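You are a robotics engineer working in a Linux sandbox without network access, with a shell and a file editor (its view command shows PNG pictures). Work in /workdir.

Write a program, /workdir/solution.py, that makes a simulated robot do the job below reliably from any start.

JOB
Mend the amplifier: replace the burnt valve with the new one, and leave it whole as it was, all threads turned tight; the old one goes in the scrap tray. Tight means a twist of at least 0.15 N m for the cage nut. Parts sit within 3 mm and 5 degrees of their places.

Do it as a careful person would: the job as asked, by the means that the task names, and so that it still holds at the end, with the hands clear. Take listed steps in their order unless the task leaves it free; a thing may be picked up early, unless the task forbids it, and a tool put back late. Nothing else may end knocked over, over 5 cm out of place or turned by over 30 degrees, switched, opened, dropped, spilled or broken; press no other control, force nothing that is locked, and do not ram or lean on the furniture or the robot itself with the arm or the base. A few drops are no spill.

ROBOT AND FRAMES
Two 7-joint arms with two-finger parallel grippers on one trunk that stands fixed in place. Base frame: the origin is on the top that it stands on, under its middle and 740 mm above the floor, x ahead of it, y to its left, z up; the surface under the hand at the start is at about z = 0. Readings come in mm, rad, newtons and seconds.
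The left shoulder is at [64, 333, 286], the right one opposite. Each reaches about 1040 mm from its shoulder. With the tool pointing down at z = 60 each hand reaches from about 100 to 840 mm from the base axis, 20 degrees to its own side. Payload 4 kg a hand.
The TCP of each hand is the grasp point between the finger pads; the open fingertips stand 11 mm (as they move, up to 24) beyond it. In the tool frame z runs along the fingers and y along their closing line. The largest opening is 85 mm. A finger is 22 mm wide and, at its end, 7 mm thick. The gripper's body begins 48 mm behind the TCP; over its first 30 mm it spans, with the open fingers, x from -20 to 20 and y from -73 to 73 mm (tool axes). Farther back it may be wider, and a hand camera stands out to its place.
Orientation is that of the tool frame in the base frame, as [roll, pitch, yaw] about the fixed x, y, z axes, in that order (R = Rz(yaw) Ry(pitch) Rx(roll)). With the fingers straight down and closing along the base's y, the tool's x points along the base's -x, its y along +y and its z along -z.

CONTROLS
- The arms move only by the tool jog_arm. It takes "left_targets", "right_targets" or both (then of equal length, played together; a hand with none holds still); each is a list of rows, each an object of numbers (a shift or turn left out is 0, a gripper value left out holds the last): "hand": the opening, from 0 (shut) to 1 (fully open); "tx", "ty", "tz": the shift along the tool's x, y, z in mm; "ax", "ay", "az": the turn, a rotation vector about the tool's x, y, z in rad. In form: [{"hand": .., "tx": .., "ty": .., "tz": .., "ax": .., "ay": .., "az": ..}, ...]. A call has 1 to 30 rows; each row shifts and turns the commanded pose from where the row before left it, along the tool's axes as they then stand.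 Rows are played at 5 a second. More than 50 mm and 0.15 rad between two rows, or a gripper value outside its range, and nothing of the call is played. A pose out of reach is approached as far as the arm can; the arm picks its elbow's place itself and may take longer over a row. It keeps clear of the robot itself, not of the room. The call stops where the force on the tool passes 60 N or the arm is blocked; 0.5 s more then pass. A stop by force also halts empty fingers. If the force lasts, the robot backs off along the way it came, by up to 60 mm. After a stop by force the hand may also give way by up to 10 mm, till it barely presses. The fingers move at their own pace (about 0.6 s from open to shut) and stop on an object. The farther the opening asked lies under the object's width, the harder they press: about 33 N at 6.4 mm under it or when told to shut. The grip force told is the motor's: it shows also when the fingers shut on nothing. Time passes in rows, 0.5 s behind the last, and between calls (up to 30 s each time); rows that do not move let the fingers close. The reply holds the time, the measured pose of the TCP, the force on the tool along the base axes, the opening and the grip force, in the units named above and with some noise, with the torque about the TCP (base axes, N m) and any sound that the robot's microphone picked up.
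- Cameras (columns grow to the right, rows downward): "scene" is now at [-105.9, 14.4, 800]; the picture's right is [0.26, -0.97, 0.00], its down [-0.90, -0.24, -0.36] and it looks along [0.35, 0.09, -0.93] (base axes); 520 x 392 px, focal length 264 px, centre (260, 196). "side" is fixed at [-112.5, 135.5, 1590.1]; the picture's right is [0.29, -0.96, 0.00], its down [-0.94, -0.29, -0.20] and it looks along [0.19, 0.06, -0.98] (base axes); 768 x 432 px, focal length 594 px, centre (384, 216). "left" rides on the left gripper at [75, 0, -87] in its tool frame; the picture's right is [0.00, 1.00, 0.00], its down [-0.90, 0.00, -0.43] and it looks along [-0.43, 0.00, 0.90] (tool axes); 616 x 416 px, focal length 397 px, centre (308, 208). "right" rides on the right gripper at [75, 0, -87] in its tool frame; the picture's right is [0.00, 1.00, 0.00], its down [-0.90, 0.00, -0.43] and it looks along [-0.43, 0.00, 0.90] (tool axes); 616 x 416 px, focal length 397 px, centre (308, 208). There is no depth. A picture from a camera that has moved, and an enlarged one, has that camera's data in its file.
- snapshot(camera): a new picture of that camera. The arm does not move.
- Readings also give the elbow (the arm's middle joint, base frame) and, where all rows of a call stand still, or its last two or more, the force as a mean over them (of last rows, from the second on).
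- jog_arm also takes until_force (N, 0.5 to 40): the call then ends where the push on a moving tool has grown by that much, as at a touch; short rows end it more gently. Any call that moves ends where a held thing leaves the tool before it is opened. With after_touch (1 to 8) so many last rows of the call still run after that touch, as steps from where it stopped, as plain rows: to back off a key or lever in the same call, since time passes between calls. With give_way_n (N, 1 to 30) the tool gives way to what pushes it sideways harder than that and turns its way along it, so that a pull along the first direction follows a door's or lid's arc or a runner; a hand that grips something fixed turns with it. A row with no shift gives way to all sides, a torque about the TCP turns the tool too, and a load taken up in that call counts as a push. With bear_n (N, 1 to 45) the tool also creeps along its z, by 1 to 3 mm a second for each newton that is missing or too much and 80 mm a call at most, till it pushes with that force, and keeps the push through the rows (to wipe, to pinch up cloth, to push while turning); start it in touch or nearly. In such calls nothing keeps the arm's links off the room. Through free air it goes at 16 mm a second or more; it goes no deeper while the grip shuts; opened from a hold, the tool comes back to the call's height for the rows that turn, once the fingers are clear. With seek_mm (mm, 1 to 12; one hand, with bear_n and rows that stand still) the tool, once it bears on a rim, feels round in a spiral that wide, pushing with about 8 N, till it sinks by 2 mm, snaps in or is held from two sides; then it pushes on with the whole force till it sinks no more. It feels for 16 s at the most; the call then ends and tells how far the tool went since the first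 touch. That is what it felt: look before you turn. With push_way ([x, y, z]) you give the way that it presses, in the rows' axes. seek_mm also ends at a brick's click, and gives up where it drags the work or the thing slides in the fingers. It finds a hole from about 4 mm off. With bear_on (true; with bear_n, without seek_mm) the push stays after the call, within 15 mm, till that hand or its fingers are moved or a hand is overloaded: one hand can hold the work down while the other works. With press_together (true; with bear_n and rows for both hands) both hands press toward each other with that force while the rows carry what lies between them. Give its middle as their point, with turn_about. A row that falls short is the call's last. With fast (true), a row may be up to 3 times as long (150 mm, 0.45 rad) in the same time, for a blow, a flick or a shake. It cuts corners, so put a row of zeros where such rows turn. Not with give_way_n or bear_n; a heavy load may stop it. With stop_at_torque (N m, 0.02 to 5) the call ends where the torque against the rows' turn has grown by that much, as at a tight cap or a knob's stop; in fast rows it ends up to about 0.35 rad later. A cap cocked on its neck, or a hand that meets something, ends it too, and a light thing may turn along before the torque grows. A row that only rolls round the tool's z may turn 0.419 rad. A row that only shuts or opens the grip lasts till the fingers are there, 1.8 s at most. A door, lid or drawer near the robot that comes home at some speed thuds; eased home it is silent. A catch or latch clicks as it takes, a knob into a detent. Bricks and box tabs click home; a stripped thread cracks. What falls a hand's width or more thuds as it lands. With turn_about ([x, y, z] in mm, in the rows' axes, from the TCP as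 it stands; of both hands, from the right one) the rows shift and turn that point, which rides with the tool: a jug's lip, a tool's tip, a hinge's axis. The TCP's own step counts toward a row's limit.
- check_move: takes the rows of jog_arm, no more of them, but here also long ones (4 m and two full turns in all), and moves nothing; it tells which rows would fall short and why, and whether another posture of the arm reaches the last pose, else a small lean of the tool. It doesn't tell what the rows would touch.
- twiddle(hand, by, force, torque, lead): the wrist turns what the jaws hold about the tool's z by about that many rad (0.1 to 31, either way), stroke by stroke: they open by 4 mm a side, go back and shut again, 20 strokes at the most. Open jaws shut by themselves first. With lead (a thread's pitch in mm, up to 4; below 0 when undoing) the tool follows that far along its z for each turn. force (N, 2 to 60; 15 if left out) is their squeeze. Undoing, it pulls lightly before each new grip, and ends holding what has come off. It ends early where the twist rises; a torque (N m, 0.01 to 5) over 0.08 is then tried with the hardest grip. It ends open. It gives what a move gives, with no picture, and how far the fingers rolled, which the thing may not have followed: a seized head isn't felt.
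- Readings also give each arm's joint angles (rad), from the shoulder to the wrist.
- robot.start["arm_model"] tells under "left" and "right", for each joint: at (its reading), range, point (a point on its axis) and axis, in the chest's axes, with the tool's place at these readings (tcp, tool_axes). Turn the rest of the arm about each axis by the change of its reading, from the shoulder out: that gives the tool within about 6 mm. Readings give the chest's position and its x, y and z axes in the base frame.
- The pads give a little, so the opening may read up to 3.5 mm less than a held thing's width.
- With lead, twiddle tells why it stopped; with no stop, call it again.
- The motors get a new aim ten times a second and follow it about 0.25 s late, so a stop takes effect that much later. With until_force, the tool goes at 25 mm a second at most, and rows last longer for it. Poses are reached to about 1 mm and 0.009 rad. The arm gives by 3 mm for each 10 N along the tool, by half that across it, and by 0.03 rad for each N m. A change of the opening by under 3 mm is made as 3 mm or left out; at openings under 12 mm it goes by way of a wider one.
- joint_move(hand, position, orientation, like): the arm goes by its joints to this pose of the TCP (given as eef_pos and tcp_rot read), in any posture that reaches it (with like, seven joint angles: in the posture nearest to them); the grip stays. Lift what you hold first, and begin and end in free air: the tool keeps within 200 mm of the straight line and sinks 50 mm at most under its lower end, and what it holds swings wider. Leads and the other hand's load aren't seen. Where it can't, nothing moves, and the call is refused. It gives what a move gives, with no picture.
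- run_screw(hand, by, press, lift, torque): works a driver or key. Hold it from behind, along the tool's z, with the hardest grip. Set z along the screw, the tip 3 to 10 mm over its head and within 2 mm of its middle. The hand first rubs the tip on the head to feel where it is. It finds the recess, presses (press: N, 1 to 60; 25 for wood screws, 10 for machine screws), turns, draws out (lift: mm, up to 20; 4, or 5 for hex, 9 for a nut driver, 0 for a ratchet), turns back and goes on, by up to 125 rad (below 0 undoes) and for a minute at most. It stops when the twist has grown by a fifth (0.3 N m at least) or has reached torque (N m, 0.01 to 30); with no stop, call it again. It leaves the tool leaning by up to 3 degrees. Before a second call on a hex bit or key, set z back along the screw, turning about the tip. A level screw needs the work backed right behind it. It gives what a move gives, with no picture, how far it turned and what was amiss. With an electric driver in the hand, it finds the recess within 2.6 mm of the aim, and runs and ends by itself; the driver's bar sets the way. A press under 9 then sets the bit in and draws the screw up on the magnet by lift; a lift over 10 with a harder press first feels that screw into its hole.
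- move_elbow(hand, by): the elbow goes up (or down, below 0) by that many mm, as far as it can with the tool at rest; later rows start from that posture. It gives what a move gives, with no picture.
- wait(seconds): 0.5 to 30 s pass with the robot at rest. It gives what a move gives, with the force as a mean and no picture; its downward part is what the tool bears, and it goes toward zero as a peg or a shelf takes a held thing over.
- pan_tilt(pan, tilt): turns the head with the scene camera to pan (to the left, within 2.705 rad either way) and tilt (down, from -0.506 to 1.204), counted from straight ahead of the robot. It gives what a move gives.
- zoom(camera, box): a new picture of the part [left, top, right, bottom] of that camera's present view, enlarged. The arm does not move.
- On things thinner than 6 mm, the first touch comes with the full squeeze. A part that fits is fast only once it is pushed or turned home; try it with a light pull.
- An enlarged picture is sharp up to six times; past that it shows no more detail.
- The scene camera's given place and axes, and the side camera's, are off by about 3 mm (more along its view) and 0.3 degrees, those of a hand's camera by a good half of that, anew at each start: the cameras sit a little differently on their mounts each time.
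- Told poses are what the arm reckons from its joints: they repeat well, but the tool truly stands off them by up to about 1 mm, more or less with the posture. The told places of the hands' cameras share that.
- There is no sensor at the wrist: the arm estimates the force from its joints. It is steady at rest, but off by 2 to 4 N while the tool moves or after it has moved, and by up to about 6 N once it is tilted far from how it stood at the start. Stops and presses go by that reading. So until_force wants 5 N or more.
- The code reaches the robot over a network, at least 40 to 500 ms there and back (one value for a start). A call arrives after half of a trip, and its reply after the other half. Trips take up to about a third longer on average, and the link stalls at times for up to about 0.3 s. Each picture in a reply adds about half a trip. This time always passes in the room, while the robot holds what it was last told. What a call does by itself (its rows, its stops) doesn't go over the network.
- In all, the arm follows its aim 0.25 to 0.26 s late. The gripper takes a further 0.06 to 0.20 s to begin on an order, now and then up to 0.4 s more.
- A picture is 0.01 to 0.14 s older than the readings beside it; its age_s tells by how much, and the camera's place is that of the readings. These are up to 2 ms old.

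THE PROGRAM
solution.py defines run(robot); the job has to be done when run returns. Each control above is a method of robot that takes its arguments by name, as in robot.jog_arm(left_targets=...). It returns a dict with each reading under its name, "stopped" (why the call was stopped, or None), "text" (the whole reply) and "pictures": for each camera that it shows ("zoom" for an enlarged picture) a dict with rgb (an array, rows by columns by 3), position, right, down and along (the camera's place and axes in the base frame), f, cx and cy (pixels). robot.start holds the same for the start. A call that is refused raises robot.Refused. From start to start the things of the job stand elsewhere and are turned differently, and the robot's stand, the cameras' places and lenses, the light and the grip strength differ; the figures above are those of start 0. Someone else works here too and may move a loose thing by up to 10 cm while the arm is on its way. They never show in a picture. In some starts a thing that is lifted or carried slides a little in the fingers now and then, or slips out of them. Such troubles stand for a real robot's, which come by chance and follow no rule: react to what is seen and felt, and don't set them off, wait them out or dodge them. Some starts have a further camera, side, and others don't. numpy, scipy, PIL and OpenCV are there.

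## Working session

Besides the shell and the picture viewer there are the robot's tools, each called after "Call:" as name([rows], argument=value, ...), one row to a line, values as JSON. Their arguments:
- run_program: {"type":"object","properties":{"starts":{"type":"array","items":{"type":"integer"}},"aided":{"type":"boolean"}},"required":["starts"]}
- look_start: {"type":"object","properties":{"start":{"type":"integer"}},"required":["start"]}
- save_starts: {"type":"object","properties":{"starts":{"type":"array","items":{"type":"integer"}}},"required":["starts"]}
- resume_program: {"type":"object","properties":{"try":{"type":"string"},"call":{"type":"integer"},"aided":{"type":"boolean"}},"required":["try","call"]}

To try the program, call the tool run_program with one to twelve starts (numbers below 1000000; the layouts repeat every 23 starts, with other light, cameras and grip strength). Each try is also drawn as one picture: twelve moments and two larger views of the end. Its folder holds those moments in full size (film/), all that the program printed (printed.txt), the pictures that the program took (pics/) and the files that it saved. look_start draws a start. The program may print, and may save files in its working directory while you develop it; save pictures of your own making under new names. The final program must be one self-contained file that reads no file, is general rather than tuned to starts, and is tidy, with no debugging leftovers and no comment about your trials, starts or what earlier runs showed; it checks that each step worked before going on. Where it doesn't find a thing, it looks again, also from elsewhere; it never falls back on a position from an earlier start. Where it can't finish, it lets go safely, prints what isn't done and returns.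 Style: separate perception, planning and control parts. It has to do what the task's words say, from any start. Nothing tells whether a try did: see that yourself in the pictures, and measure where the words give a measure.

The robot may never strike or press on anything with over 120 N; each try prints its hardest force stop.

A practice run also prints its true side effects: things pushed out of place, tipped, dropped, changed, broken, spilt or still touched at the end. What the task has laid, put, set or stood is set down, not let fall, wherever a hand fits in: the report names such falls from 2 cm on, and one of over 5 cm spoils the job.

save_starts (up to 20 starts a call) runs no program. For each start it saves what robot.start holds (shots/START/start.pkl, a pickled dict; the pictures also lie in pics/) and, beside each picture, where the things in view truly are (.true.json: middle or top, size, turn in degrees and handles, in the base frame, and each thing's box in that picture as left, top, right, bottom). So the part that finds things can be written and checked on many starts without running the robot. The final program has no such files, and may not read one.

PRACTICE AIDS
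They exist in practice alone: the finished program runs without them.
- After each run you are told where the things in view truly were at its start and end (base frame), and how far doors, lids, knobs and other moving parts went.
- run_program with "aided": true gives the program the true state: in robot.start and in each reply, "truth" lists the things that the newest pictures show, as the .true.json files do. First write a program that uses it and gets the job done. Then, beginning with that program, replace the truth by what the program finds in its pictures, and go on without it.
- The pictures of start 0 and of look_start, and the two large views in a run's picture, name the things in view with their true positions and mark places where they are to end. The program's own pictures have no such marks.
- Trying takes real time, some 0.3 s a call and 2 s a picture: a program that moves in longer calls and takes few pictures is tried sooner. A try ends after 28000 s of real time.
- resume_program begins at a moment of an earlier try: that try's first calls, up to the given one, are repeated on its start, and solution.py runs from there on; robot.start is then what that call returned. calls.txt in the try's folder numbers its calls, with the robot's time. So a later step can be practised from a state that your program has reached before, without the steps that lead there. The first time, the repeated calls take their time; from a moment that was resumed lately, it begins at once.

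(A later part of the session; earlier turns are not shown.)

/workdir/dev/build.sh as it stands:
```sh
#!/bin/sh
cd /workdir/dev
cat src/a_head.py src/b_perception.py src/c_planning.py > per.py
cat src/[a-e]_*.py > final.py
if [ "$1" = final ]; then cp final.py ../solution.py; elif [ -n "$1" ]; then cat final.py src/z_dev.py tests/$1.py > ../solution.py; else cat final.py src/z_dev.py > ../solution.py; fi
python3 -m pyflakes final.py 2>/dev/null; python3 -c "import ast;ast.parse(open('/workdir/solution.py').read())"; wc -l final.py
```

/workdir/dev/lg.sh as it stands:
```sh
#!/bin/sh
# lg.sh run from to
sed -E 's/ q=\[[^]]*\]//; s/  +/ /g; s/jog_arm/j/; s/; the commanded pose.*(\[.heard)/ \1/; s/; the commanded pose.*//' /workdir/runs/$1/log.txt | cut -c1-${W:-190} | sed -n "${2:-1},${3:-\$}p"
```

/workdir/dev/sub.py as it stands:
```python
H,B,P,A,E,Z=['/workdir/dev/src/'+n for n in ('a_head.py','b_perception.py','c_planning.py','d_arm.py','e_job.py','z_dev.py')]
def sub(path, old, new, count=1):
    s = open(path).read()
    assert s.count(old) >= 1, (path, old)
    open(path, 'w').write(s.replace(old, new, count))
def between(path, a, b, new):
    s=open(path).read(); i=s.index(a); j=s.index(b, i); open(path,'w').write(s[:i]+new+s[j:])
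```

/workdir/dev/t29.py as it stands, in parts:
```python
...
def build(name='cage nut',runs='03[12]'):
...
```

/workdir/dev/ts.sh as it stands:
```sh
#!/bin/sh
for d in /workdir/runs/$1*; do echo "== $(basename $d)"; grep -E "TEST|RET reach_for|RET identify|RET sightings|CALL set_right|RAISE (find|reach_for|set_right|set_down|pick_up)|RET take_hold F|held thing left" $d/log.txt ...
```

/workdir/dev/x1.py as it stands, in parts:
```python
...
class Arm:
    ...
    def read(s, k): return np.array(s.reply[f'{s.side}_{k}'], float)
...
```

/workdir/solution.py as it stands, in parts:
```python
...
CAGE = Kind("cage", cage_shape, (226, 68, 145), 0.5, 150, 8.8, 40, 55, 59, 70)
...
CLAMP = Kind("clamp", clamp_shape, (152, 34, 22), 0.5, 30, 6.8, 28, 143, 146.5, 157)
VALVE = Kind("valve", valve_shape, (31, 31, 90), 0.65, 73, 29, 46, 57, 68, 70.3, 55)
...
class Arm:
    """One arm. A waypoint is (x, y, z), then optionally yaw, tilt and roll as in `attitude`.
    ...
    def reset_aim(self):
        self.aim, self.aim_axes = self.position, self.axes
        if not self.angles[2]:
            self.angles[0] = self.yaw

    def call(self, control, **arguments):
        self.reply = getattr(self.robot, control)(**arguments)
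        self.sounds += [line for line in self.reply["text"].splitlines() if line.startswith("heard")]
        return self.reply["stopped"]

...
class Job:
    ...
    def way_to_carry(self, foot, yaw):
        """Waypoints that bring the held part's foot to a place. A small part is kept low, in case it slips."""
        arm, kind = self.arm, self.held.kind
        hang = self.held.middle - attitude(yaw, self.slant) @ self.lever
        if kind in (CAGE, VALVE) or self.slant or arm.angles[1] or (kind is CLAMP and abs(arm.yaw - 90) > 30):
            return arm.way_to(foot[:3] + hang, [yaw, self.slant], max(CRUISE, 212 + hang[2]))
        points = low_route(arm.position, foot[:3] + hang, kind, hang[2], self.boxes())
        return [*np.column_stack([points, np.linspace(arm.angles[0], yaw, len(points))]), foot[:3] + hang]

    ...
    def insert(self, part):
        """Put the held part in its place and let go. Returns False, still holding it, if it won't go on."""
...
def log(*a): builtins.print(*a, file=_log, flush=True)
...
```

```bash
cd /workdir/dev; grep -n "CALL put_in" ../runs/037_start36/log.txt; W=230 ./lg.sh 037_start36 | tail -50; for d in ../runs/037_*; do echo $d $(grep -c "held thing left" $d/log.txt) $(grep -c note_drop $d/log.txt) $(grep -c "CALL sightings" $d/log.txt); done
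```

```text
387:CALL put_in (<valve [ 212.6 -122.5   10.   119.9] lean=0>)
446:CALL put_in (<clamp [ 400.  -330.3   -0.    89.9] lean=0>)
RET pick_up held=[ 400.7 -330.3 30.1 90.1] lever=[ 0.4 0.5 29.6]
CALL enter (<clamp [ 400.5 -330.4 -0. 90.1] lean=0>)
 #299 [574.9] j 24 p=[ 329.8 -203. 90.7] F=[-0.4 2.6 1.3] Mz=-0.09 w=0.0 g=33.1 stopped in row 7 (right hand): the held thing left the tool
 #300 [576.0] wait 0['seconds'] p=[ 329.9 -203.1 90.6] F=[0.1 1.9 1.8] Mz=-0.07 w=0.0 g=32.3 
RAISE enter Dropped 
CALL note_drop (<clamp [ 400.5 -330.4 -0. 90.1] lean=0>)
CALL pick_up (<clamp [ 330.6 -202.8 0. 89. ] lean=None>)
CALL find (<clamp [ 330.6 -202.8 0. 89. ] lean=None>)
CALL identify (<clamp [ 330.6 -202.8 0. 89. ] lean=None>)
 #301 check_move {} every row is in reach
 #302 [577.6] j 5 p=[ 330. -203. 119.8] F=[1.3 3.4 1. ] Mz=-0.08 w=85.3 g=0.0 
 #303 snapshot {'camera': 'right'} pic 56
REC pic56 clamp -> [ 324.8 -204.9 -0. 88.9] s=0.18 m=-58 lean=0 truth-fit=[ 31.2 -45.1 0. ] tilt 7
RET identify False 
 #304 check_move {} every row is in reach
 #305 [581.9] j 8 p=[ 331.1 -178.2 290.8] F=[-0.9 -0.9 0.5] Mz=-0.02 w=85.3 g=0.0 
CALL sightings (<clamp [ 330.6 -202.8 0. 89. ] lean=None>)
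 #306 snapshot {'camera': 'right'} pic 57
REC pic57 clamp -> [ 358.7 -253.6 0. 88.8] s=0.76 m=48 lean=0 truth-fit=[-2.7 3.6 -0. ] tilt 7
RET sightings (([ 358.7 -253.6 0. 88.8] s=0.76, 0)) 
CALL identify (<clamp [ 358.7 -253.6 0. 88.8] lean=0>)
 #307 check_move {} every row is in reach
 #308 [588.5] j 8 p=[ 357.5 -253. 119.3] F=[-0.9 0.9 0.7] Mz=-0.03 w=85.3 g=0.2 
 #309 snapshot {'camera': 'right'} pic 58
REC pic58 clamp -> [ 358.1 -249.6 -0. 88.8] s=0.55 m=10 lean=0 truth-fit=[-2.1 -0.4 0. ] tilt 7
RET identify True 
CALL reach_for (<clamp [ 358.1 -249.6 -0. 88.8] lean=0>, ())
 #310 check_move {} every row is in reach
 #311 [593.3] j 6 p=[ 359. -249.5 65.3] F=[-0.2 1.6 2.4] Mz=-0.03 w=27.5 g=0.1 
RET reach_for Grasp[ 88.8 0. 6.8 0. 0. -32.6] 
 #312 snapshot {'camera': 'right'} pic 59
FIT locate pic59 clamp_shape (12, 6.00) d=[ 0.3 -0.4 -0. -0.2] -> [ 358.4 -250. -0. 88.6] s=0.54 truth-fit=[-2.4 0. 0. ] tilt 7
 #313 [594.8] j 3 p=[ 358.3 -250.3 59.9] F=[-0.8 2.1 2.8] Mz=-0.22 w=27.5 g=0.1 
 #314 [596.8] j 6['until_force'] p=[ 358.6 -249.8 35.7] F=[-2.2 2.4 2.4] Mz=0.03 w=27.5 g=0.1 stopped in row 6 (right hand): the force on the tool changed by as much as was asked
 #315 [598.0] j 2['until_force'] p=[ 358.8 -249.8 35.7] F=[-2.3 2.6 2.4] Mz=-0.01 w=27.5 g=0.1 stopped in row 2 (right hand): the force on the tool changed by as much as was asked
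 #316 [599.5] j 5 p=[ 358.9 -250.1 95.5] F=[ 1.1 2.4 -0.6] Mz=-0.22 w=27.5 g=0.0 
CALL find (<clamp [ 358.4 -250. -0. 88.6] lean=None>)
CALL identify (<clamp [ 358.4 -250. -0. 88.6] lean=None>)
 #317 check_move {} every row is in reach
 #318 [601.1] j 5 p=[ 358.1 -250.3 120.1] F=[-1. 0.9 0. ] Mz=-0.07 w=85.3 g=0.1 
 #319 snapshot {'camera': 'right'} pic 60
REC pic60 clamp -> [ 354.6 -249.6 -0. 92.6] s=0.53 m=6 lean=0 truth-fit=[-0.6 -0.4 0. ] tilt 7
RET identify True 
CALL reach_for (<clamp [ 354.6 -249.6 -0. 92.6] lean=0>, (Grasp[ 88.8 0. 6.8 0. 0. -32.6]))
RAISE reach_for Unreachable the clamp lies where the hand cannot get at it
RAISE pick_up Unreachable the clamp lies where the hand cannot get at it
RAISE put_in Unreachable the clamp lies where the hand cannot get at it
CALL withdraw ()
 #320 [605.9] j 12 p=[ 300.1 -149.9 330.4] F=[0.7 2.2 0. ] Mz=-0.09 w=85.3 g=0.0 
END 605.9 mount [-1.4 -0.6 0.6] [ 0. -0.3 -0.3] amp [168.2 90.6 0. 86.4]
../runs/037_start24 0 0 1
../runs/037_start29 0 0 1
../runs/037_start31 0 0 0
../runs/037_start32 2 2 1
../runs/037_start33 1 1 0
../runs/037_start35 0 0 0
../runs/037_start36 2 2 2
../runs/037_start37 0 0 1
../runs/037_start40 0 0 0
```

View /workdir/runs/037_start36/film.png

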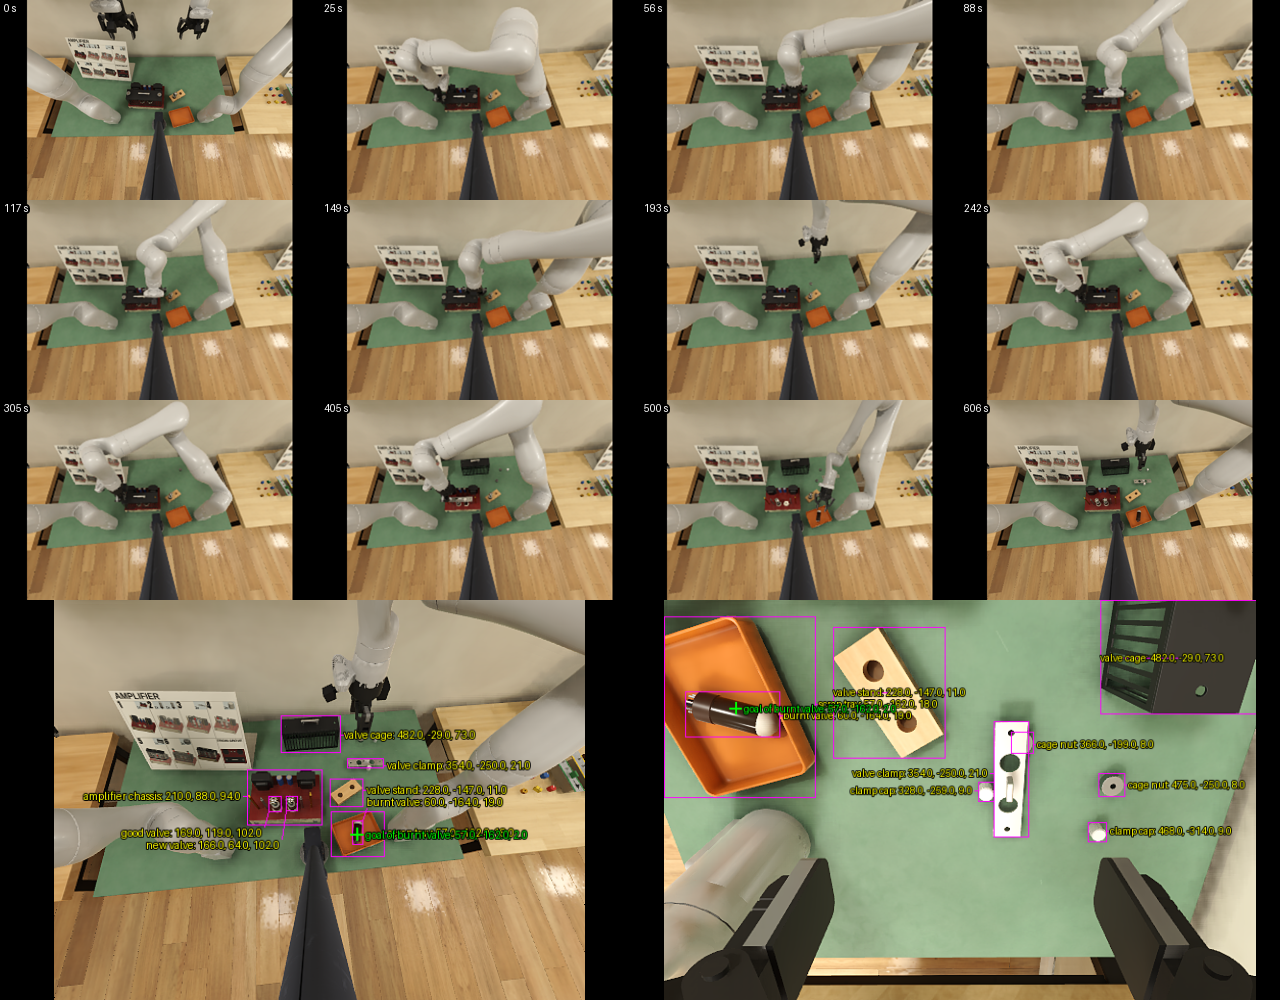

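```bash
cd /workdir/runs; for d in 02[5-9]_* 03[0-7]_*; do [ -f $d/log.txt ] || continue; awk -v d=$d '/^CALL (take_off|put_in|scrap|unscrew|pull_out|pick_up|enter|set_down|lay_in)/{last=$2" "$3" "$4} /held thing left/{print d, last, $2, $3, $4, $5, $6,$7,$8,$9}' $d/log.txt; done | cut -c1-150
```

```text
025_start37 set_down (<cage nut [154.2] jog_arm 19 p=[ 486.1 -270.4 231.2] F=[
026_start24 set_down (<cage nut [170.4] jog_arm 19 p=[258.1 -3.9 250.2] F=[-0.4 1.2
027_start32 enter (-96.00)  [843.8] jog_arm 18 p=[ 375.4 -168.6 250.3] F=[-0.6
027_start33 pick_up (<cage nut [875.2] jog_arm 5 p=[ 480.6 -267.9 57.3] F=[-0.4
027_start35 set_down (<cage nut [164.2] jog_arm 19 p=[ 278.5 -116. 250.6] F=[
027_start36 pick_up (<cage [486. [626.2] jog_arm 5 p=[486. -27.9 180.8] F=[-1.7 1.6
036_start2 set_down (<cage nut [416.9] jog_arm 5 p=[ 462.1 -243.9 56.6] F=[2.
036_start2 pick_up (<cage nut [484.3] jog_arm 19 p=[ 475.7 -249.3 200.5] F=[
036_start3 pick_up (<cage nut [210.9] jog_arm 16 p=[ 392.2 -149.7 250.5] F=[-1.9
037_start32 pull_out (<cage [157.2 [316.8] jog_arm 5 p=[157. 135.2 240.3] F=[-1.3 -1.5
037_start32 pick_up (<clamp [ [568.9] jog_arm 5 p=[ 318.3 -382.8 61.1] F=[-1.5
037_start33 pick_up (<cage [486.3 [685.2] jog_arm 5 p=[486.4 -28.9 180.6] F=[-1.6 0.1
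037_start36 set_down (<cage nut [157.8] jog_arm 21 p=[ 372.4 -168.3 86.5] F=[-1.2
037_start36 enter (<clamp [ [574.9] jog_arm 24 p=[ 329.8 -203. 90.7] F=[-0.4
```

```bash
cd /workdir/dev && cat > tests/slip.py <<'EOF'


# ---------------- development test: open the fingers during a carry, as a stand-in for a slip ----------------
PLAN = PLAN_PLACEHOLDER
_jog = Arm.jog
_slip = dict(rng=None, done=set())
def _jog_with_drop(arm, rows, **options):
    job = _state['job']
    if _slip['rng'] is None:
        _slip['rng'] = np.random.default_rng(SEED + int(abs(arm.robot.start['right_eef_pos'][1]) * 10 + arm.robot.start['pictures']['scene']['f'] * 100))
    rng = _slip['rng']
    if job.held and arm.held_width and not options and len(rows) >= 10:
        thing = job.held
        key = (id(thing), _slip.get('phase'))
        if key not in _slip['done']:
            _slip['done'].add(key)
            if rng.random() < PLAN.get((thing.kind.name, _slip.get('phase')), 0):
                k = int(rng.integers(1, min(12, len(rows) - 4)))
                rows = [dict(r) for r in rows[:k + 3]]
                rows[k]['hand'] = (arm.width + 14) / 85
                arm.call('jog_arm', right_targets=rows)
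                arm.call('jog_arm', right_targets=[{'hand': 0}])
                arm.call('wait', seconds=1.0)
                arm.reset_aim(); arm.held_width = None
                log('TEST drop', thing.kind.name, _slip.get('phase'), 'row', k, 'at', arm.position, arm.sounds[-2:])
                raise Dropped
    return _jog(arm, rows, **options)
Arm.jog = _jog_with_drop
def _phase(name, phase):
    f = getattr(Job, name)
    def g(*a, **k):
        _slip['phase'] = phase
        return f(*a, **k)
    setattr(Job, name, g)
_phase('take_off', 'off'); _phase('put_in', 'in'); _phase('scrap_burnt_valve', 'off')
EOF
cat > slip.sh <<'EOF'
#!/bin/sh
# slip.sh "PLAN dict" seed
cd /workdir/dev && ./build.sh slip && python3 - "$1" "${2:-0}" <<'PY'
import sys
s=open('/workdir/solution.py').read().replace('PLAN_PLACEHOLDER', sys.argv[1]+'\nSEED = '+sys.argv[2])
open('/workdir/solution.py','w').write(s)
PY
EOF
chmod +x slip.sh
python3 - <<'EOF'
import sys; sys.path.insert(0,'/workdir/dev')
from sub import *
sub(E,"""        if kind in (CAGE, VALVE) or self.slant or arm.angles[1] or (kind is CLAMP and abs(arm.yaw - 90) > 30):""","""        if self.slant or arm.angles[1] or (not kind.round and abs(arm.yaw - 90) > 30):""")
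sub(E,"A small part is kept low, in case it slips.","It is kept low, so that it can't fall far.")
EOF
./slip.sh "{('cage','off'):0.5,('cage','in'):0.5,('clamp','off'):0.5,('valve','off'):0.4,('valve','in'):0.5}" 0
```

```text
1592 final.py
```

Call:
run_program(starts=[0,1,2,3,4,5,6,7,8,9], aided=true)

```text
start 0: the program ran to its end; ended at 1206 s after 298 calls; force stops 0; side effects: amp valve burnt was dropped, not set down; picture: runs/038_start0/film.png
truly, at the start (base frame, mm): amplifier chassis middle [186.0, 109.0, 94.0], turned -88.0 degrees; valve cage middle [143.0, 107.0, 128.0], turned -88.0 degrees; new valve middle [175.0, -76.0, 55.0], turned -180.0 degrees; cage nut middle [139.0, 203.0, 184.0], turned -88.0 degrees; cage nut middle [146.0, 11.0, 184.0], turned -88.0 degrees; scrap tray top [30.0, -151.0, 2.0], turned -95.0 degrees
truly, at the end (base frame, mm): amplifier chassis middle [186.0, 109.0, 94.0], turned -88.0 degrees; valve clamp middle [400.0, -329.0, 11.0], turned -90.0 degrees; valve cage middle [486.0, -29.0, 73.0], turned -90.0 degrees; good valve middle [142.0, 135.0, 102.0], turned -88.0 degrees; new valve middle [175.0, -76.0, 55.0], turned -180.0 degrees; clamp cap middle [330.0, -260.0, 9.0], turned -71.0 degrees; clamp cap middle [471.0, -315.0, 9.0], turned -90.0 degrees; cage nut middle [366.0, -197.0, 8.0], turned 127.0 degrees; cage nut middle [476.0, -248.0, 8.0], turned 21.0 degrees; burnt valve middle [76.0, 60.0, 15.0], turned -162.0 degrees; scrap tray top [30.0, -151.0, 2.0], turned -95.0 degrees; valve stand middle [175.0, -106.0, 11.0], turned -90.0 degrees; amplifier leaflet middle [426.0, 497.0, 133.0], turned -105.0 degrees; scrap tray middle [30.0, -151.0, 18.0], turned -95.0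 degrees
Stopped: the valve was not found. Not done: put the burnt valve in the scrap tray; plug in the new valve; put back a clamp; put back a clamp cap; put back a clamp cap; put back a cage; put back a cage nut; put back a cage nut.

start 1: the program ran to its end; ended at 468 s after 168 calls; force stops 0; side effects: none; picture: runs/038_start1/film.png
truly, at the start (base frame, mm): amplifier chassis middle [240.0, 167.0, 94.0], turned -93.0 degrees; valve cage middle [197.0, 170.0, 128.0], turned -93.0 degrees; new valve middle [244.0, -89.0, 55.0], turned -171.0 degrees; cage nut middle [203.0, 266.0, 184.0], turned -93.0 degrees; cage nut middle [192.0, 74.0, 184.0], turned -93.0 degrees; burnt valve middle [196.0, 142.0, 102.0], turned -93.0 degrees; scrap tray top [56.0, -156.0, 2.0], turned -108.0 degrees; valve stand middle [249.0, -118.0, 11.0], turned -81.0 degrees
truly, at the end (base frame, mm): amplifier chassis middle [240.0, 167.0, 94.0], turned -93.0 degrees; valve clamp middle [197.0, 170.0, 154.0], turned -93.0 degrees; valve cage middle [245.0, 122.0, 168.0], turned -87.0 degrees; good valve middle [199.0, 198.0, 102.0], turned -93.0 degrees; new valve middle [244.0, -89.0, 55.0], turned -171.0 degrees; clamp cap middle [201.0, 234.0, 155.0], turned -93.0 degrees; clamp cap middle [194.0, 106.0, 155.0], turned -93.0 degrees; cage nut middle [365.0, -200.0, 8.0], turned 92.0 degrees; cage nut middle [475.0, -249.0, 8.0], turned 20.0 degrees; burnt valve middle [196.0, 142.0, 102.0], turned -93.0 degrees; scrap tray top [56.0, -156.0, 2.0], turned -108.0 degrees; valve stand middle [249.0, -118.0, 11.0], turned -81.0 degrees; scrap tray middle [56.0, -156.0, 18.0], turned -108.0 degrees
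Stopped: the cage was not found. Not done: take off a cage; take off a clamp cap; take off a clamp cap; take off a clamp; put the burnt valve in the scrap tray; plug in the new valve; put back a clamp; put back a clamp cap; put back a clamp cap; put back a cage; put back a cage nut; put back a cage nut.

start 2: the program ran to its end; ended at 357 s after 139 calls; force stops 1, the hardest at 60 N; side effects: none; picture: runs/038_start2/film.png
truly, at the start (base frame, mm): amplifier chassis middle [229.0, 157.0, 94.0], turned -97.0 degrees; valve cage middle [186.0, 162.0, 128.0], turned -97.0 degrees; new valve middle [313.0, -66.0, 55.0], turned 156.0 degrees; cage nut middle [197.0, 257.0, 184.0], turned -97.0 degrees; cage nut middle [175.0, 67.0, 184.0], turned -97.0 degrees; scrap tray top [137.0, -133.0, 2.0], turned -67.0 degrees; valve stand middle [301.0, -93.0, 11.0], turned -114.0 degrees
truly, at the end (base frame, mm): amplifier chassis middle [229.0, 157.0, 94.0], turned -97.0 degrees; valve cage middle [186.0, 162.0, 128.0], turned -97.0 degrees; new valve middle [315.0, -67.0, 55.0], turned 154.0 degrees; cage nut middle [197.0, 257.0, 184.0], turned -97.0 degrees; cage nut middle [292.0, -10.0, 8.0], turned -111.0 degrees; scrap tray top [137.0, -133.0, 2.0], turned -67.0 degrees; valve stand middle [305.0, -95.0, 11.0], turned -118.0 degrees; scrap tray middle [137.0, -133.0, 18.0], turned -67.0 degrees; amplifier leaflet middle [490.0, 528.0, 133.0], turned -91.0 degrees
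Stopped: the right arm did not get through: stopped in row 18 (right hand): the force on the tool passed its limit at 60 N (the readings are from after the stop); the commanded pose is now the measured one. Not done: take off a cage nut; take off a cage nut; take off a cage; take off a clamp cap; take off a clamp cap; take off a clamp; put the burnt valve in the scrap tray; plug in the new valve; put back a clamp; put back a clamp cap; put back a clamp cap; put back a cage; put back a cage nut; put back a cage nut.

start 3: the program ran to its end; ended at 589 s after 219 calls; force stops 0; side effects: none; picture: runs/038_start3/film.png
truly, at the start (base frame, mm): amplifier chassis middle [219.0, 158.0, 94.0], turned -91.0 degrees; valve cage middle [176.0, 158.0, 128.0], turned -91.0 degrees; good valve middle [176.0, 186.0, 102.0], turned -91.0 degrees; new valve middle [317.0, -95.0, 55.0], turned -150.0 degrees; cage nut middle [177.0, 254.0, 184.0], turned -91.0 degrees; cage nut middle [174.0, 62.0, 184.0], turned -91.0 degrees; burnt valve middle [175.0, 130.0, 102.0], turned -91.0 degrees; scrap tray top [154.0, -98.0, 2.0], turned -108.0 degrees
truly, at the end (base frame, mm): amplifier chassis middle [219.0, 158.0, 94.0], turned -91.0 degrees; valve clamp middle [253.0, -35.0, 41.0], turned -83.0 degrees; valve cage middle [495.0, -24.0, 73.0], turned -90.0 degrees; good valve middle [176.0, 186.0, 102.0], turned -91.0 degrees; new valve middle [317.0, -95.0, 55.0], turned -150.0 degrees; clamp cap middle [335.0, -315.0, 9.0], turned -90.0 degrees; clamp cap middle [330.0, -254.0, 9.0], turned -90.0 degrees; cage nut middle [476.0, -309.0, 8.0], turned 92.0 degrees; cage nut middle [470.0, -241.0, 8.0], turned 19.0 degrees; burnt valve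 middle [175.0, 130.0, 102.0], turned -91.0 degrees; scrap tray top [153.0, -98.0, 2.0], turned -107.0 degrees; valve stand middle [333.0, -122.0, 11.0], turned -59.0 degrees; scrap tray middle [153.0, -98.0, 18.0], turned -107.0 degrees
Stopped: the clamp was not found. Not done: take off a clamp; put the burnt valve in the scrap tray; plug in the new valve; put back a clamp; put back a clamp cap; put back a clamp cap; put back a cage; put back a cage nut; put back a cage nut.

start 4: the program ran to its end; ended at 1002 s after 270 calls; force stops 0; side effects: amp valve burnt was dropped, not set down; picture: runs/038_start4/film.png
truly, at the start (base frame, mm): amplifier chassis middle [236.0, 142.0, 94.0], turned -86.0 degrees; valve cage middle [193.0, 139.0, 128.0], turned -86.0 degrees; good valve middle [191.0, 167.0, 102.0], turned -86.0 degrees; new valve middle [208.0, -51.0, 55.0], turned -142.0 degrees; cage nut middle [186.0, 235.0, 184.0], turned -86.0 degrees; cage nut middle [200.0, 43.0, 184.0], turned -86.0 degrees; burnt valve middle [195.0, 111.0, 102.0], turned -86.0 degrees; scrap tray top [40.0, -165.0, 2.0], turned -66.0 degrees; amplifier leaflet middle [479.0, 481.0, 133.0], turned -89.0 degrees; valve stand middle [226.0, -74.0, 11.0], turned -52.0 degrees
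truly, at the end (base frame, mm): amplifier chassis middle [236.0, 142.0, 94.0], turned -86.0 degrees; valve clamp middle [400.0, -330.0, 11.0], turned -90.0 degrees; valve cage middle [486.0, -29.0, 73.0], turned -90.0 degrees; good valve middle [191.0, 167.0, 102.0], turned -86.0 degrees; new valve middle [208.0, -51.0, 55.0], turned -142.0 degrees; clamp cap middle [330.0, -259.0, 9.0], turned -89.0 degrees; clamp cap middle [470.0, -314.0, 9.0], turned -90.0 degrees; cage nut middle [366.0, -199.0, 8.0], turned 89.0 degrees; cage nut middle [475.0, -250.0, 8.0], turned 17.0 degrees; burnt valve middle [198.0, -186.0, 15.0], turned 1.0 degrees; scrap tray top [38.0, -166.0, 2.0], turned -67.0 degrees; valve stand middle [226.0, -74.0, 11.0], turned -52.0 degrees; scrap tray middle [38.0, -166.0, 18.0], turned -67.0 degrees; amplifier leaflet middle [479.0, 481.0, 133.0], turned -89.0 degrees
Stopped: the valve was not found. Not done: put the burnt valve in the scrap tray; plug in the new valve; put back a clamp; put back a clamp cap; put back a clamp cap; put back a cage; put back a cage nut; put back a cage nut.

start 5: the program ran to its end; ended at 1158 s after 276 calls; force stops 0; side effects: amp valve burnt was dropped, not set down; picture: runs/038_start5/film.png
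truly, at the start (base frame, mm): amplifier chassis middle [249.0, 149.0, 94.0], turned -102.0 degrees; valve cage middle [207.0, 158.0, 128.0], turned -102.0 degrees; new valve middle [260.0, -56.0, 55.0], turned -159.0 degrees; cage nut middle [227.0, 252.0, 184.0], turned -102.0 degrees; cage nut middle [187.0, 64.0, 184.0], turned -102.0 degrees; scrap tray top [72.0, -178.0, 2.0], turned -101.0 degrees; valve stand middle [270.0, -84.0, 11.0], turned -69.0 degrees; amplifier leaflet middle [500.0, 464.0, 133.0], turned -91.0 degrees
truly, at the end (base frame, mm): amplifier chassis middle [249.0, 149.0, 94.0], turned -102.0 degrees; valve clamp middle [400.0, -331.0, 11.0], turned -90.0 degrees; valve cage middle [486.0, -30.0, 73.0], turned -90.0 degrees; good valve middle [213.0, 186.0, 102.0], turned -102.0 degrees; new valve middle [260.0, -56.0, 55.0], turned -159.0 degrees; clamp cap middle [331.0, -261.0, 9.0], turned -90.0 degrees; clamp cap middle [470.0, -315.0, 9.0], turned -90.0 degrees; cage nut middle [367.0, -200.0, 8.0], turned 55.0 degrees; cage nut middle [476.0, -249.0, 8.0], turned -16.0 degrees; burnt valve middle [171.0, -154.0, 15.0], turned 20.0 degrees; scrap tray top [72.0, -178.0, 2.0], turned -101.0 degrees; valve stand middle [270.0, -84.0, 11.0], turned -69.0 degrees; scrap tray middle [72.0, -178.0, 18.0], turned -101.0 degrees
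Stopped: the valve was not found. Not done: put the burnt valve in the scrap tray; plug in the new valve; put back a clamp; put back a clamp cap; put back a clamp cap; put back a cage; put back a cage nut; put back a cage nut.

start 6: the program ran to its end; ended at 1124 s after 271 calls; force stops 0; side effects: none; picture: runs/038_start6/film.png
truly, at the start (base frame, mm): amplifier chassis middle [236.0, 134.0, 94.0], turned -68.0 degrees; valve cage middle [196.0, 118.0, 128.0], turned -68.0 degrees; new valve middle [271.0, -79.0, 55.0], turned 152.0 degrees; cage nut middle [160.0, 207.0, 184.0], turned -68.0 degrees; cage nut middle [232.0, 29.0, 184.0], turned -68.0 degrees; scrap tray top [64.0, -166.0, 2.0], turned -59.0 degrees; amplifier leaflet middle [465.0, 556.0, 133.0], turned -77.0 degrees; valve stand middle [257.0, -105.0, 11.0], turned -118.0 degrees
truly, at the end (base frame, mm): amplifier chassis middle [236.0, 134.0, 94.0], turned -68.0 degrees; valve clamp middle [400.0, -330.0, 11.0], turned -90.0 degrees; valve cage middle [496.0, -30.0, 73.0], turned -90.0 degrees; good valve middle [185.0, 144.0, 102.0], turned -68.0 degrees; new valve middle [271.0, -79.0, 55.0], turned 152.0 degrees; clamp cap middle [329.0, -253.0, 9.0], turned -58.0 degrees; clamp cap middle [469.0, -315.0, 9.0], turned -90.0 degrees; cage nut middle [375.0, -199.0, 8.0], turned 126.0 degrees; cage nut middle [474.0, -251.0, 8.0], turned 20.0 degrees; burnt valve middle [80.0, 0.0, 15.0], turned 43.0 degrees; scrap tray top [64.0, -166.0, 2.0], turned -59.0 degrees; valve stand middle [257.0, -105.0, 11.0], turned -118.0 degrees; scrap tray middle [64.0, -166.0, 18.0], turned -59.0 degrees; amplifier leaflet middle [465.0, 556.0, 133.0], turned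 -77.0 degrees
Stopped: the valve was not found. Not done: put the burnt valve in the scrap tray; plug in the new valve; put back a clamp; put back a clamp cap; put back a clamp cap; put back a cage; put back a cage nut; put back a cage nut.

start 7: the program ran to its end; ended at 1329 s after 283 calls; force stops 0; side effects: amp valve burnt was dropped, not set down; picture: runs/038_start7/film.png
truly, at the start (base frame, mm): amplifier chassis middle [181.0, 73.0, 94.0], turned -92.0 degrees; valve cage middle [138.0, 75.0, 128.0], turned -92.0 degrees; good valve middle [139.0, 103.0, 102.0], turned -92.0 degrees; new valve middle [208.0, -220.0, 55.0], turned 165.0 degrees; cage nut middle [141.0, 171.0, 184.0], turned -92.0 degrees; cage nut middle [135.0, -21.0, 184.0], turned -92.0 degrees; burnt valve middle [137.0, 47.0, 102.0], turned -92.0 degrees; scrap tray top [30.0, -180.0, 2.0], turned -93.0 degrees; amplifier leaflet middle [414.0, 362.0, 133.0], turned -93.0 degrees
truly, at the end (base frame, mm): amplifier chassis middle [181.0, 73.0, 94.0], turned -92.0 degrees; valve clamp middle [401.0, -331.0, 11.0], turned -90.0 degrees; valve cage middle [485.0, -32.0, 73.0], turned -90.0 degrees; good valve middle [139.0, 103.0, 102.0], turned -92.0 degrees; new valve middle [208.0, -220.0, 55.0], turned 165.0 degrees; clamp cap middle [331.0, -259.0, 9.0], turned -71.0 degrees; clamp cap middle [470.0, -316.0, 9.0], turned -90.0 degrees; cage nut middle [368.0, -198.0, 8.0], turned 128.0 degrees; cage nut middle [474.0, -250.0, 8.0], turned 19.0 degrees; burnt valve middle [207.0, 57.0, 70.0], turned -19.0 degrees; scrap tray top [30.0, -180.0, 2.0], turned -93.0 degrees; valve stand middle [200.0, -249.0, 11.0], turned -105.0 degrees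; scrap tray middle [30.0, -180.0, 18.0], turned -93.0 degrees; amplifier leaflet middle [414.0, 362.0, 133.0], turned -93.0 degrees
Stopped: the valve was not found. Not done: put the burnt valve in the scrap tray; plug in the new valve; put back a clamp; put back a clamp cap; put back a clamp cap; put back a cage; put back a cage nut; put back a cage nut.

start 8: the program ran to its end; ended at 1053 s after 301 calls; force stops 0; side effects: none; picture: runs/038_start8/film.png
truly, at the start (base frame, mm): amplifier chassis middle [182.0, 115.0, 94.0], turned -98.0 degrees; valve cage middle [139.0, 121.0, 128.0], turned -98.0 degrees; new valve middle [249.0, -175.0, 55.0], turned -175.0 degrees; cage nut middle [152.0, 217.0, 184.0], turned -98.0 degrees; cage nut middle [126.0, 26.0, 184.0], turned -98.0 degrees; scrap tray top [75.0, -175.0, 2.0], turned -98.0 degrees
truly, at the end (base frame, mm): amplifier chassis middle [182.0, 115.0, 94.0], turned -98.0 degrees; valve clamp middle [401.0, -330.0, 11.0], turned -90.0 degrees; valve cage middle [486.0, -30.0, 73.0], turned -90.0 degrees; good valve middle [143.0, 149.0, 102.0], turned -98.0 degrees; new valve middle [144.0, -33.0, 15.0], turned -106.0 degrees; clamp cap middle [351.0, -114.0, 9.0], turned -89.0 degrees; clamp cap middle [470.0, -315.0, 9.0], turned -90.0 degrees; cage nut middle [371.0, -199.0, 8.0], turned 90.0 degrees; cage nut middle [478.0, -248.0, 8.0], turned 19.0 degrees; burnt valve middle [79.0, -165.0, 19.0], turned -124.0 degrees; scrap tray top [75.0, -175.0, 2.0], turned -98.0 degrees; valve stand middle [251.0, -205.0, 11.0], turned -85.0 degrees; scrap tray middle [75.0, -175.0, 18.0], turned -98.0 degrees; amplifier leaflet middle [454.0, 482.0, 133.0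], turned -84.0 degrees
Stopped: the valve lies where the hand cannot get at it. Not done: plug in the new valve; put back a clamp; put back a clamp cap; put back a clamp cap; put back a cage; put back a cage nut; put back a cage nut.

start 9: the program ran to its end; ended at 469 s after 171 calls; force stops 0; side effects: none; picture: runs/038_start9/film.png
truly, at the start (base frame, mm): amplifier chassis middle [200.0, 134.0, 94.0], turned -91.0 degrees; valve cage middle [157.0, 135.0, 128.0], turned -91.0 degrees; new valve middle [338.0, -61.0, 55.0], turned 180.0 degrees; cage nut middle [159.0, 231.0, 184.0], turned -91.0 degrees; cage nut middle [155.0, 39.0, 184.0], turned -91.0 degrees; scrap tray top [53.0, -153.0, 2.0], turned -82.0 degrees; valve stand middle [338.0, -91.0, 11.0], turned -90.0 degrees
truly, at the end (base frame, mm): amplifier chassis middle [200.0, 134.0, 94.0], turned -91.0 degrees; valve clamp middle [157.0, 135.0, 154.0], turned -91.0 degrees; valve cage middle [440.0, -26.0, 48.0], turned -155.0 degrees; good valve middle [158.0, 163.0, 102.0], turned -91.0 degrees; new valve middle [535.0, -171.0, 15.0], turned 1.0 degrees; clamp cap middle [159.0, 199.0, 155.0], turned -91.0 degrees; clamp cap middle [156.0, 71.0, 155.0], turned -91.0 degrees; cage nut middle [336.0, -224.0, 8.0], turned 90.0 degrees; cage nut middle [477.0, -249.0, 8.0], turned 19.0 degrees; burnt valve middle [157.0, 107.0, 102.0], turned -91.0 degrees; scrap tray top [53.0, -153.0, 2.0], turned -82.0 degrees; valve stand middle [338.0, -91.0, 11.0], turned -90.0 degrees; scrap tray middle [53.0, -153.0, 18.0], turned -82.0 degrees; amplifier leaflet middle [444.0, 459.0, 133.0], turned -81.0 degrees
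Stopped: the cage was not found. Not done: take off a cage; take off a clamp cap; take off a clamp cap; take off a clamp; put the burnt valve in the scrap tray; plug in the new valve; put back a clamp; put back a clamp cap; put back a clamp cap; put back a cage; put back a cage nut; put back a cage nut.
```

```bash
cd /workdir/dev; ./ts.sh 038 | cut -c1-420; ls ../runs/038_start0/film; cat util.py | head -40
```

```text
== 038_start0
drop clamp off row 10 at [ 294.2 -150.2 123.7] ['heard: pop', 'heard: thud'] RAISE set_down Dropped  L  [86.9 0 6.8 0 0 11.9]  drop valve off row 4 at [115 -61.5 290.2] ['heard: pop', 'heard: thud'] l  S l  l  S l  l  s  S l  l  s  s  s  s  s  S l  l  RAISE find Unfinished the valve was not found RAISE pick_up Unfinished the valve was not found 
== 038_start1
drop cage off row 5 at [317.9 85.3 327.6] [] RAISE set_down Dropped  l  S l  s  s  s  s  s  s  S l  S l  s  RAISE find Unfinished the cage was not found RAISE pick_up Unfinished the cage was not found 
== 038_start2
SLIP RAISE set_down Dropped  l  S L  [285 -12 23.8 -12 0 -7.7]  L  [285 -12 23.8 -12 0 -22.6]  L  [ 60 0 23.8 0 0 -26.2]  L  [285 -12 23.8 -12 0 -37.7]  L  [ 60 0 23.8 0 0 -42.8]  L  RAISE reach_for Unfinished the right arm did not get through: stopped in row 18 (right han RAISE pick_up Unfinished the right arm did not get through: stopped in row 18 (right hand) 
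== 038_start3
drop clamp off row 7 at [274 -59.3 167.3] ['heard: pop', 'heard: thud'] RAISE set_down Dropped  l  s  S l  s  s  s  s  s  s  s  s  RAISE find Unfinished the clamp was not found RAISE pick_up Unfinished the clamp was not found 
== 038_start4
drop valve off row 8 at [ 103.1 -180.1 290.4] ['heard: pop', 'heard: thud'] l  s  S l  l  s  S l  l  s  s  s  s  S l  S l  l  RAISE find Unfinished the valve was not found RAISE pick_up Unfinished the valve was not found 
== 038_start5
drop valve off row 8 at [ 141.7 -196.7 288.2] ['heard: pop', 'heard: thud'] L  l  s  s  s  S l  l  s  S l  l  s  S l  S l  l  S l  l  RAISE find Unfinished the valve was not found RAISE pick_up Unfinished the valve was not found 
== 038_start6
drop valve off row 1 at [195.2 51.7 290.3] ['heard: pop', 'heard: pop'] l  S l  l  S l  l  S l  l  S l  S l  l  s  S l  l  s  s  S l  l  RAISE find Unfinished the valve was not found RAISE pick_up Unfinished the valve was not found 
== 038_start7
drop valve off row 2 at [128 -13.9 289.8] ['heard: pop', 'heard: thud'] l  S l  l  S l  l  S l  l  S l  l  S l  s  S l  l  s  s  S l  l  RAISE find Unfinished the valve was not found RAISE pick_up Unfinished the valve was not found 
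== 038_start8
[90 0 29 0 0 12]  drop valve in row 7 at [186.9 -28.2 258 ] ['heard: pop', 'heard: thud'] l  s  s  s  s  s  s  s  s  s  S L  RAISE reach_for Unreachable the valve lies where the hand cannot get at it RAISE pick_up Unreachable the valve lies where the hand cannot get at it 
== 038_start9
drop cage off row 6 at [284.6 70.5 315.3] [] RAISE set_down Dropped  l  s  S l  s  s  s  S l  s  S l  S l  S l  RAISE find Unfinished the cage was not found RAISE pick_up Unfinished the cage was not found 
00_0s.png
01_36s.png
02_92s.png
03_134s.png
04_195s.png
05_252s.png
06_354s.png
07_442s.png
08_615s.png
09_923s.png
10_1036s.png
11_1206s.png
import numpy as np, cv2, json, pickle, glob
from PIL import Image
np.set_printoptions(precision=2, suppress=True, linewidth=200)
def load(path):
    base=path[:-4] if path.endswith('.png') else path
    d=json.load(open(base+'.json')); d['rgb']=np.array(Image.open(base+'.png').convert('RGB')); return d
def proj(p,X):
    X=np.asarray(X,float)-np.array(p['position'])
    z=X@np.array(p['along'])
    return np.stack([p['cx']+p['f']*(X@np.array(p['right']))/z, p['cy']+p['f']*(X@np.array(p['down']))/z],-1)
def ortho(p,z,x0,x1,y0,y1,res):
    xs=np.arange(x1,x0,-res); ys=np.arange(y1,y0,-res)
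    X=np.stack([*np.meshgrid(xs,ys,indexing='ij'),np.full((len(xs),len(ys)),z)],-1)
    uv=(proj(p,X)-0.5).astype(np.float32)
    return cv2.remap(p['rgb'],uv[...,0],uv[...,1],cv2.INTER_LINEAR)
def sheet(ims,cols,out='/tmp/m.png'):
    h=max(i.shape[0] for i in ims); w=max(i.shape[1] for i in ims)
    W=np.zeros((h*((len(ims)+cols-1)//cols),w*cols,3),np.uint8)
    for k,i in enumerate(ims):
        if i.ndim==2: i=np.dstack([i]*3)
        W[h*(k//cols):h*(k//cols)+i.shape[0],w*(k%cols):w*(k%cols)+i.shape[1]]=i
    Image.fromarray(W).save(out)
```

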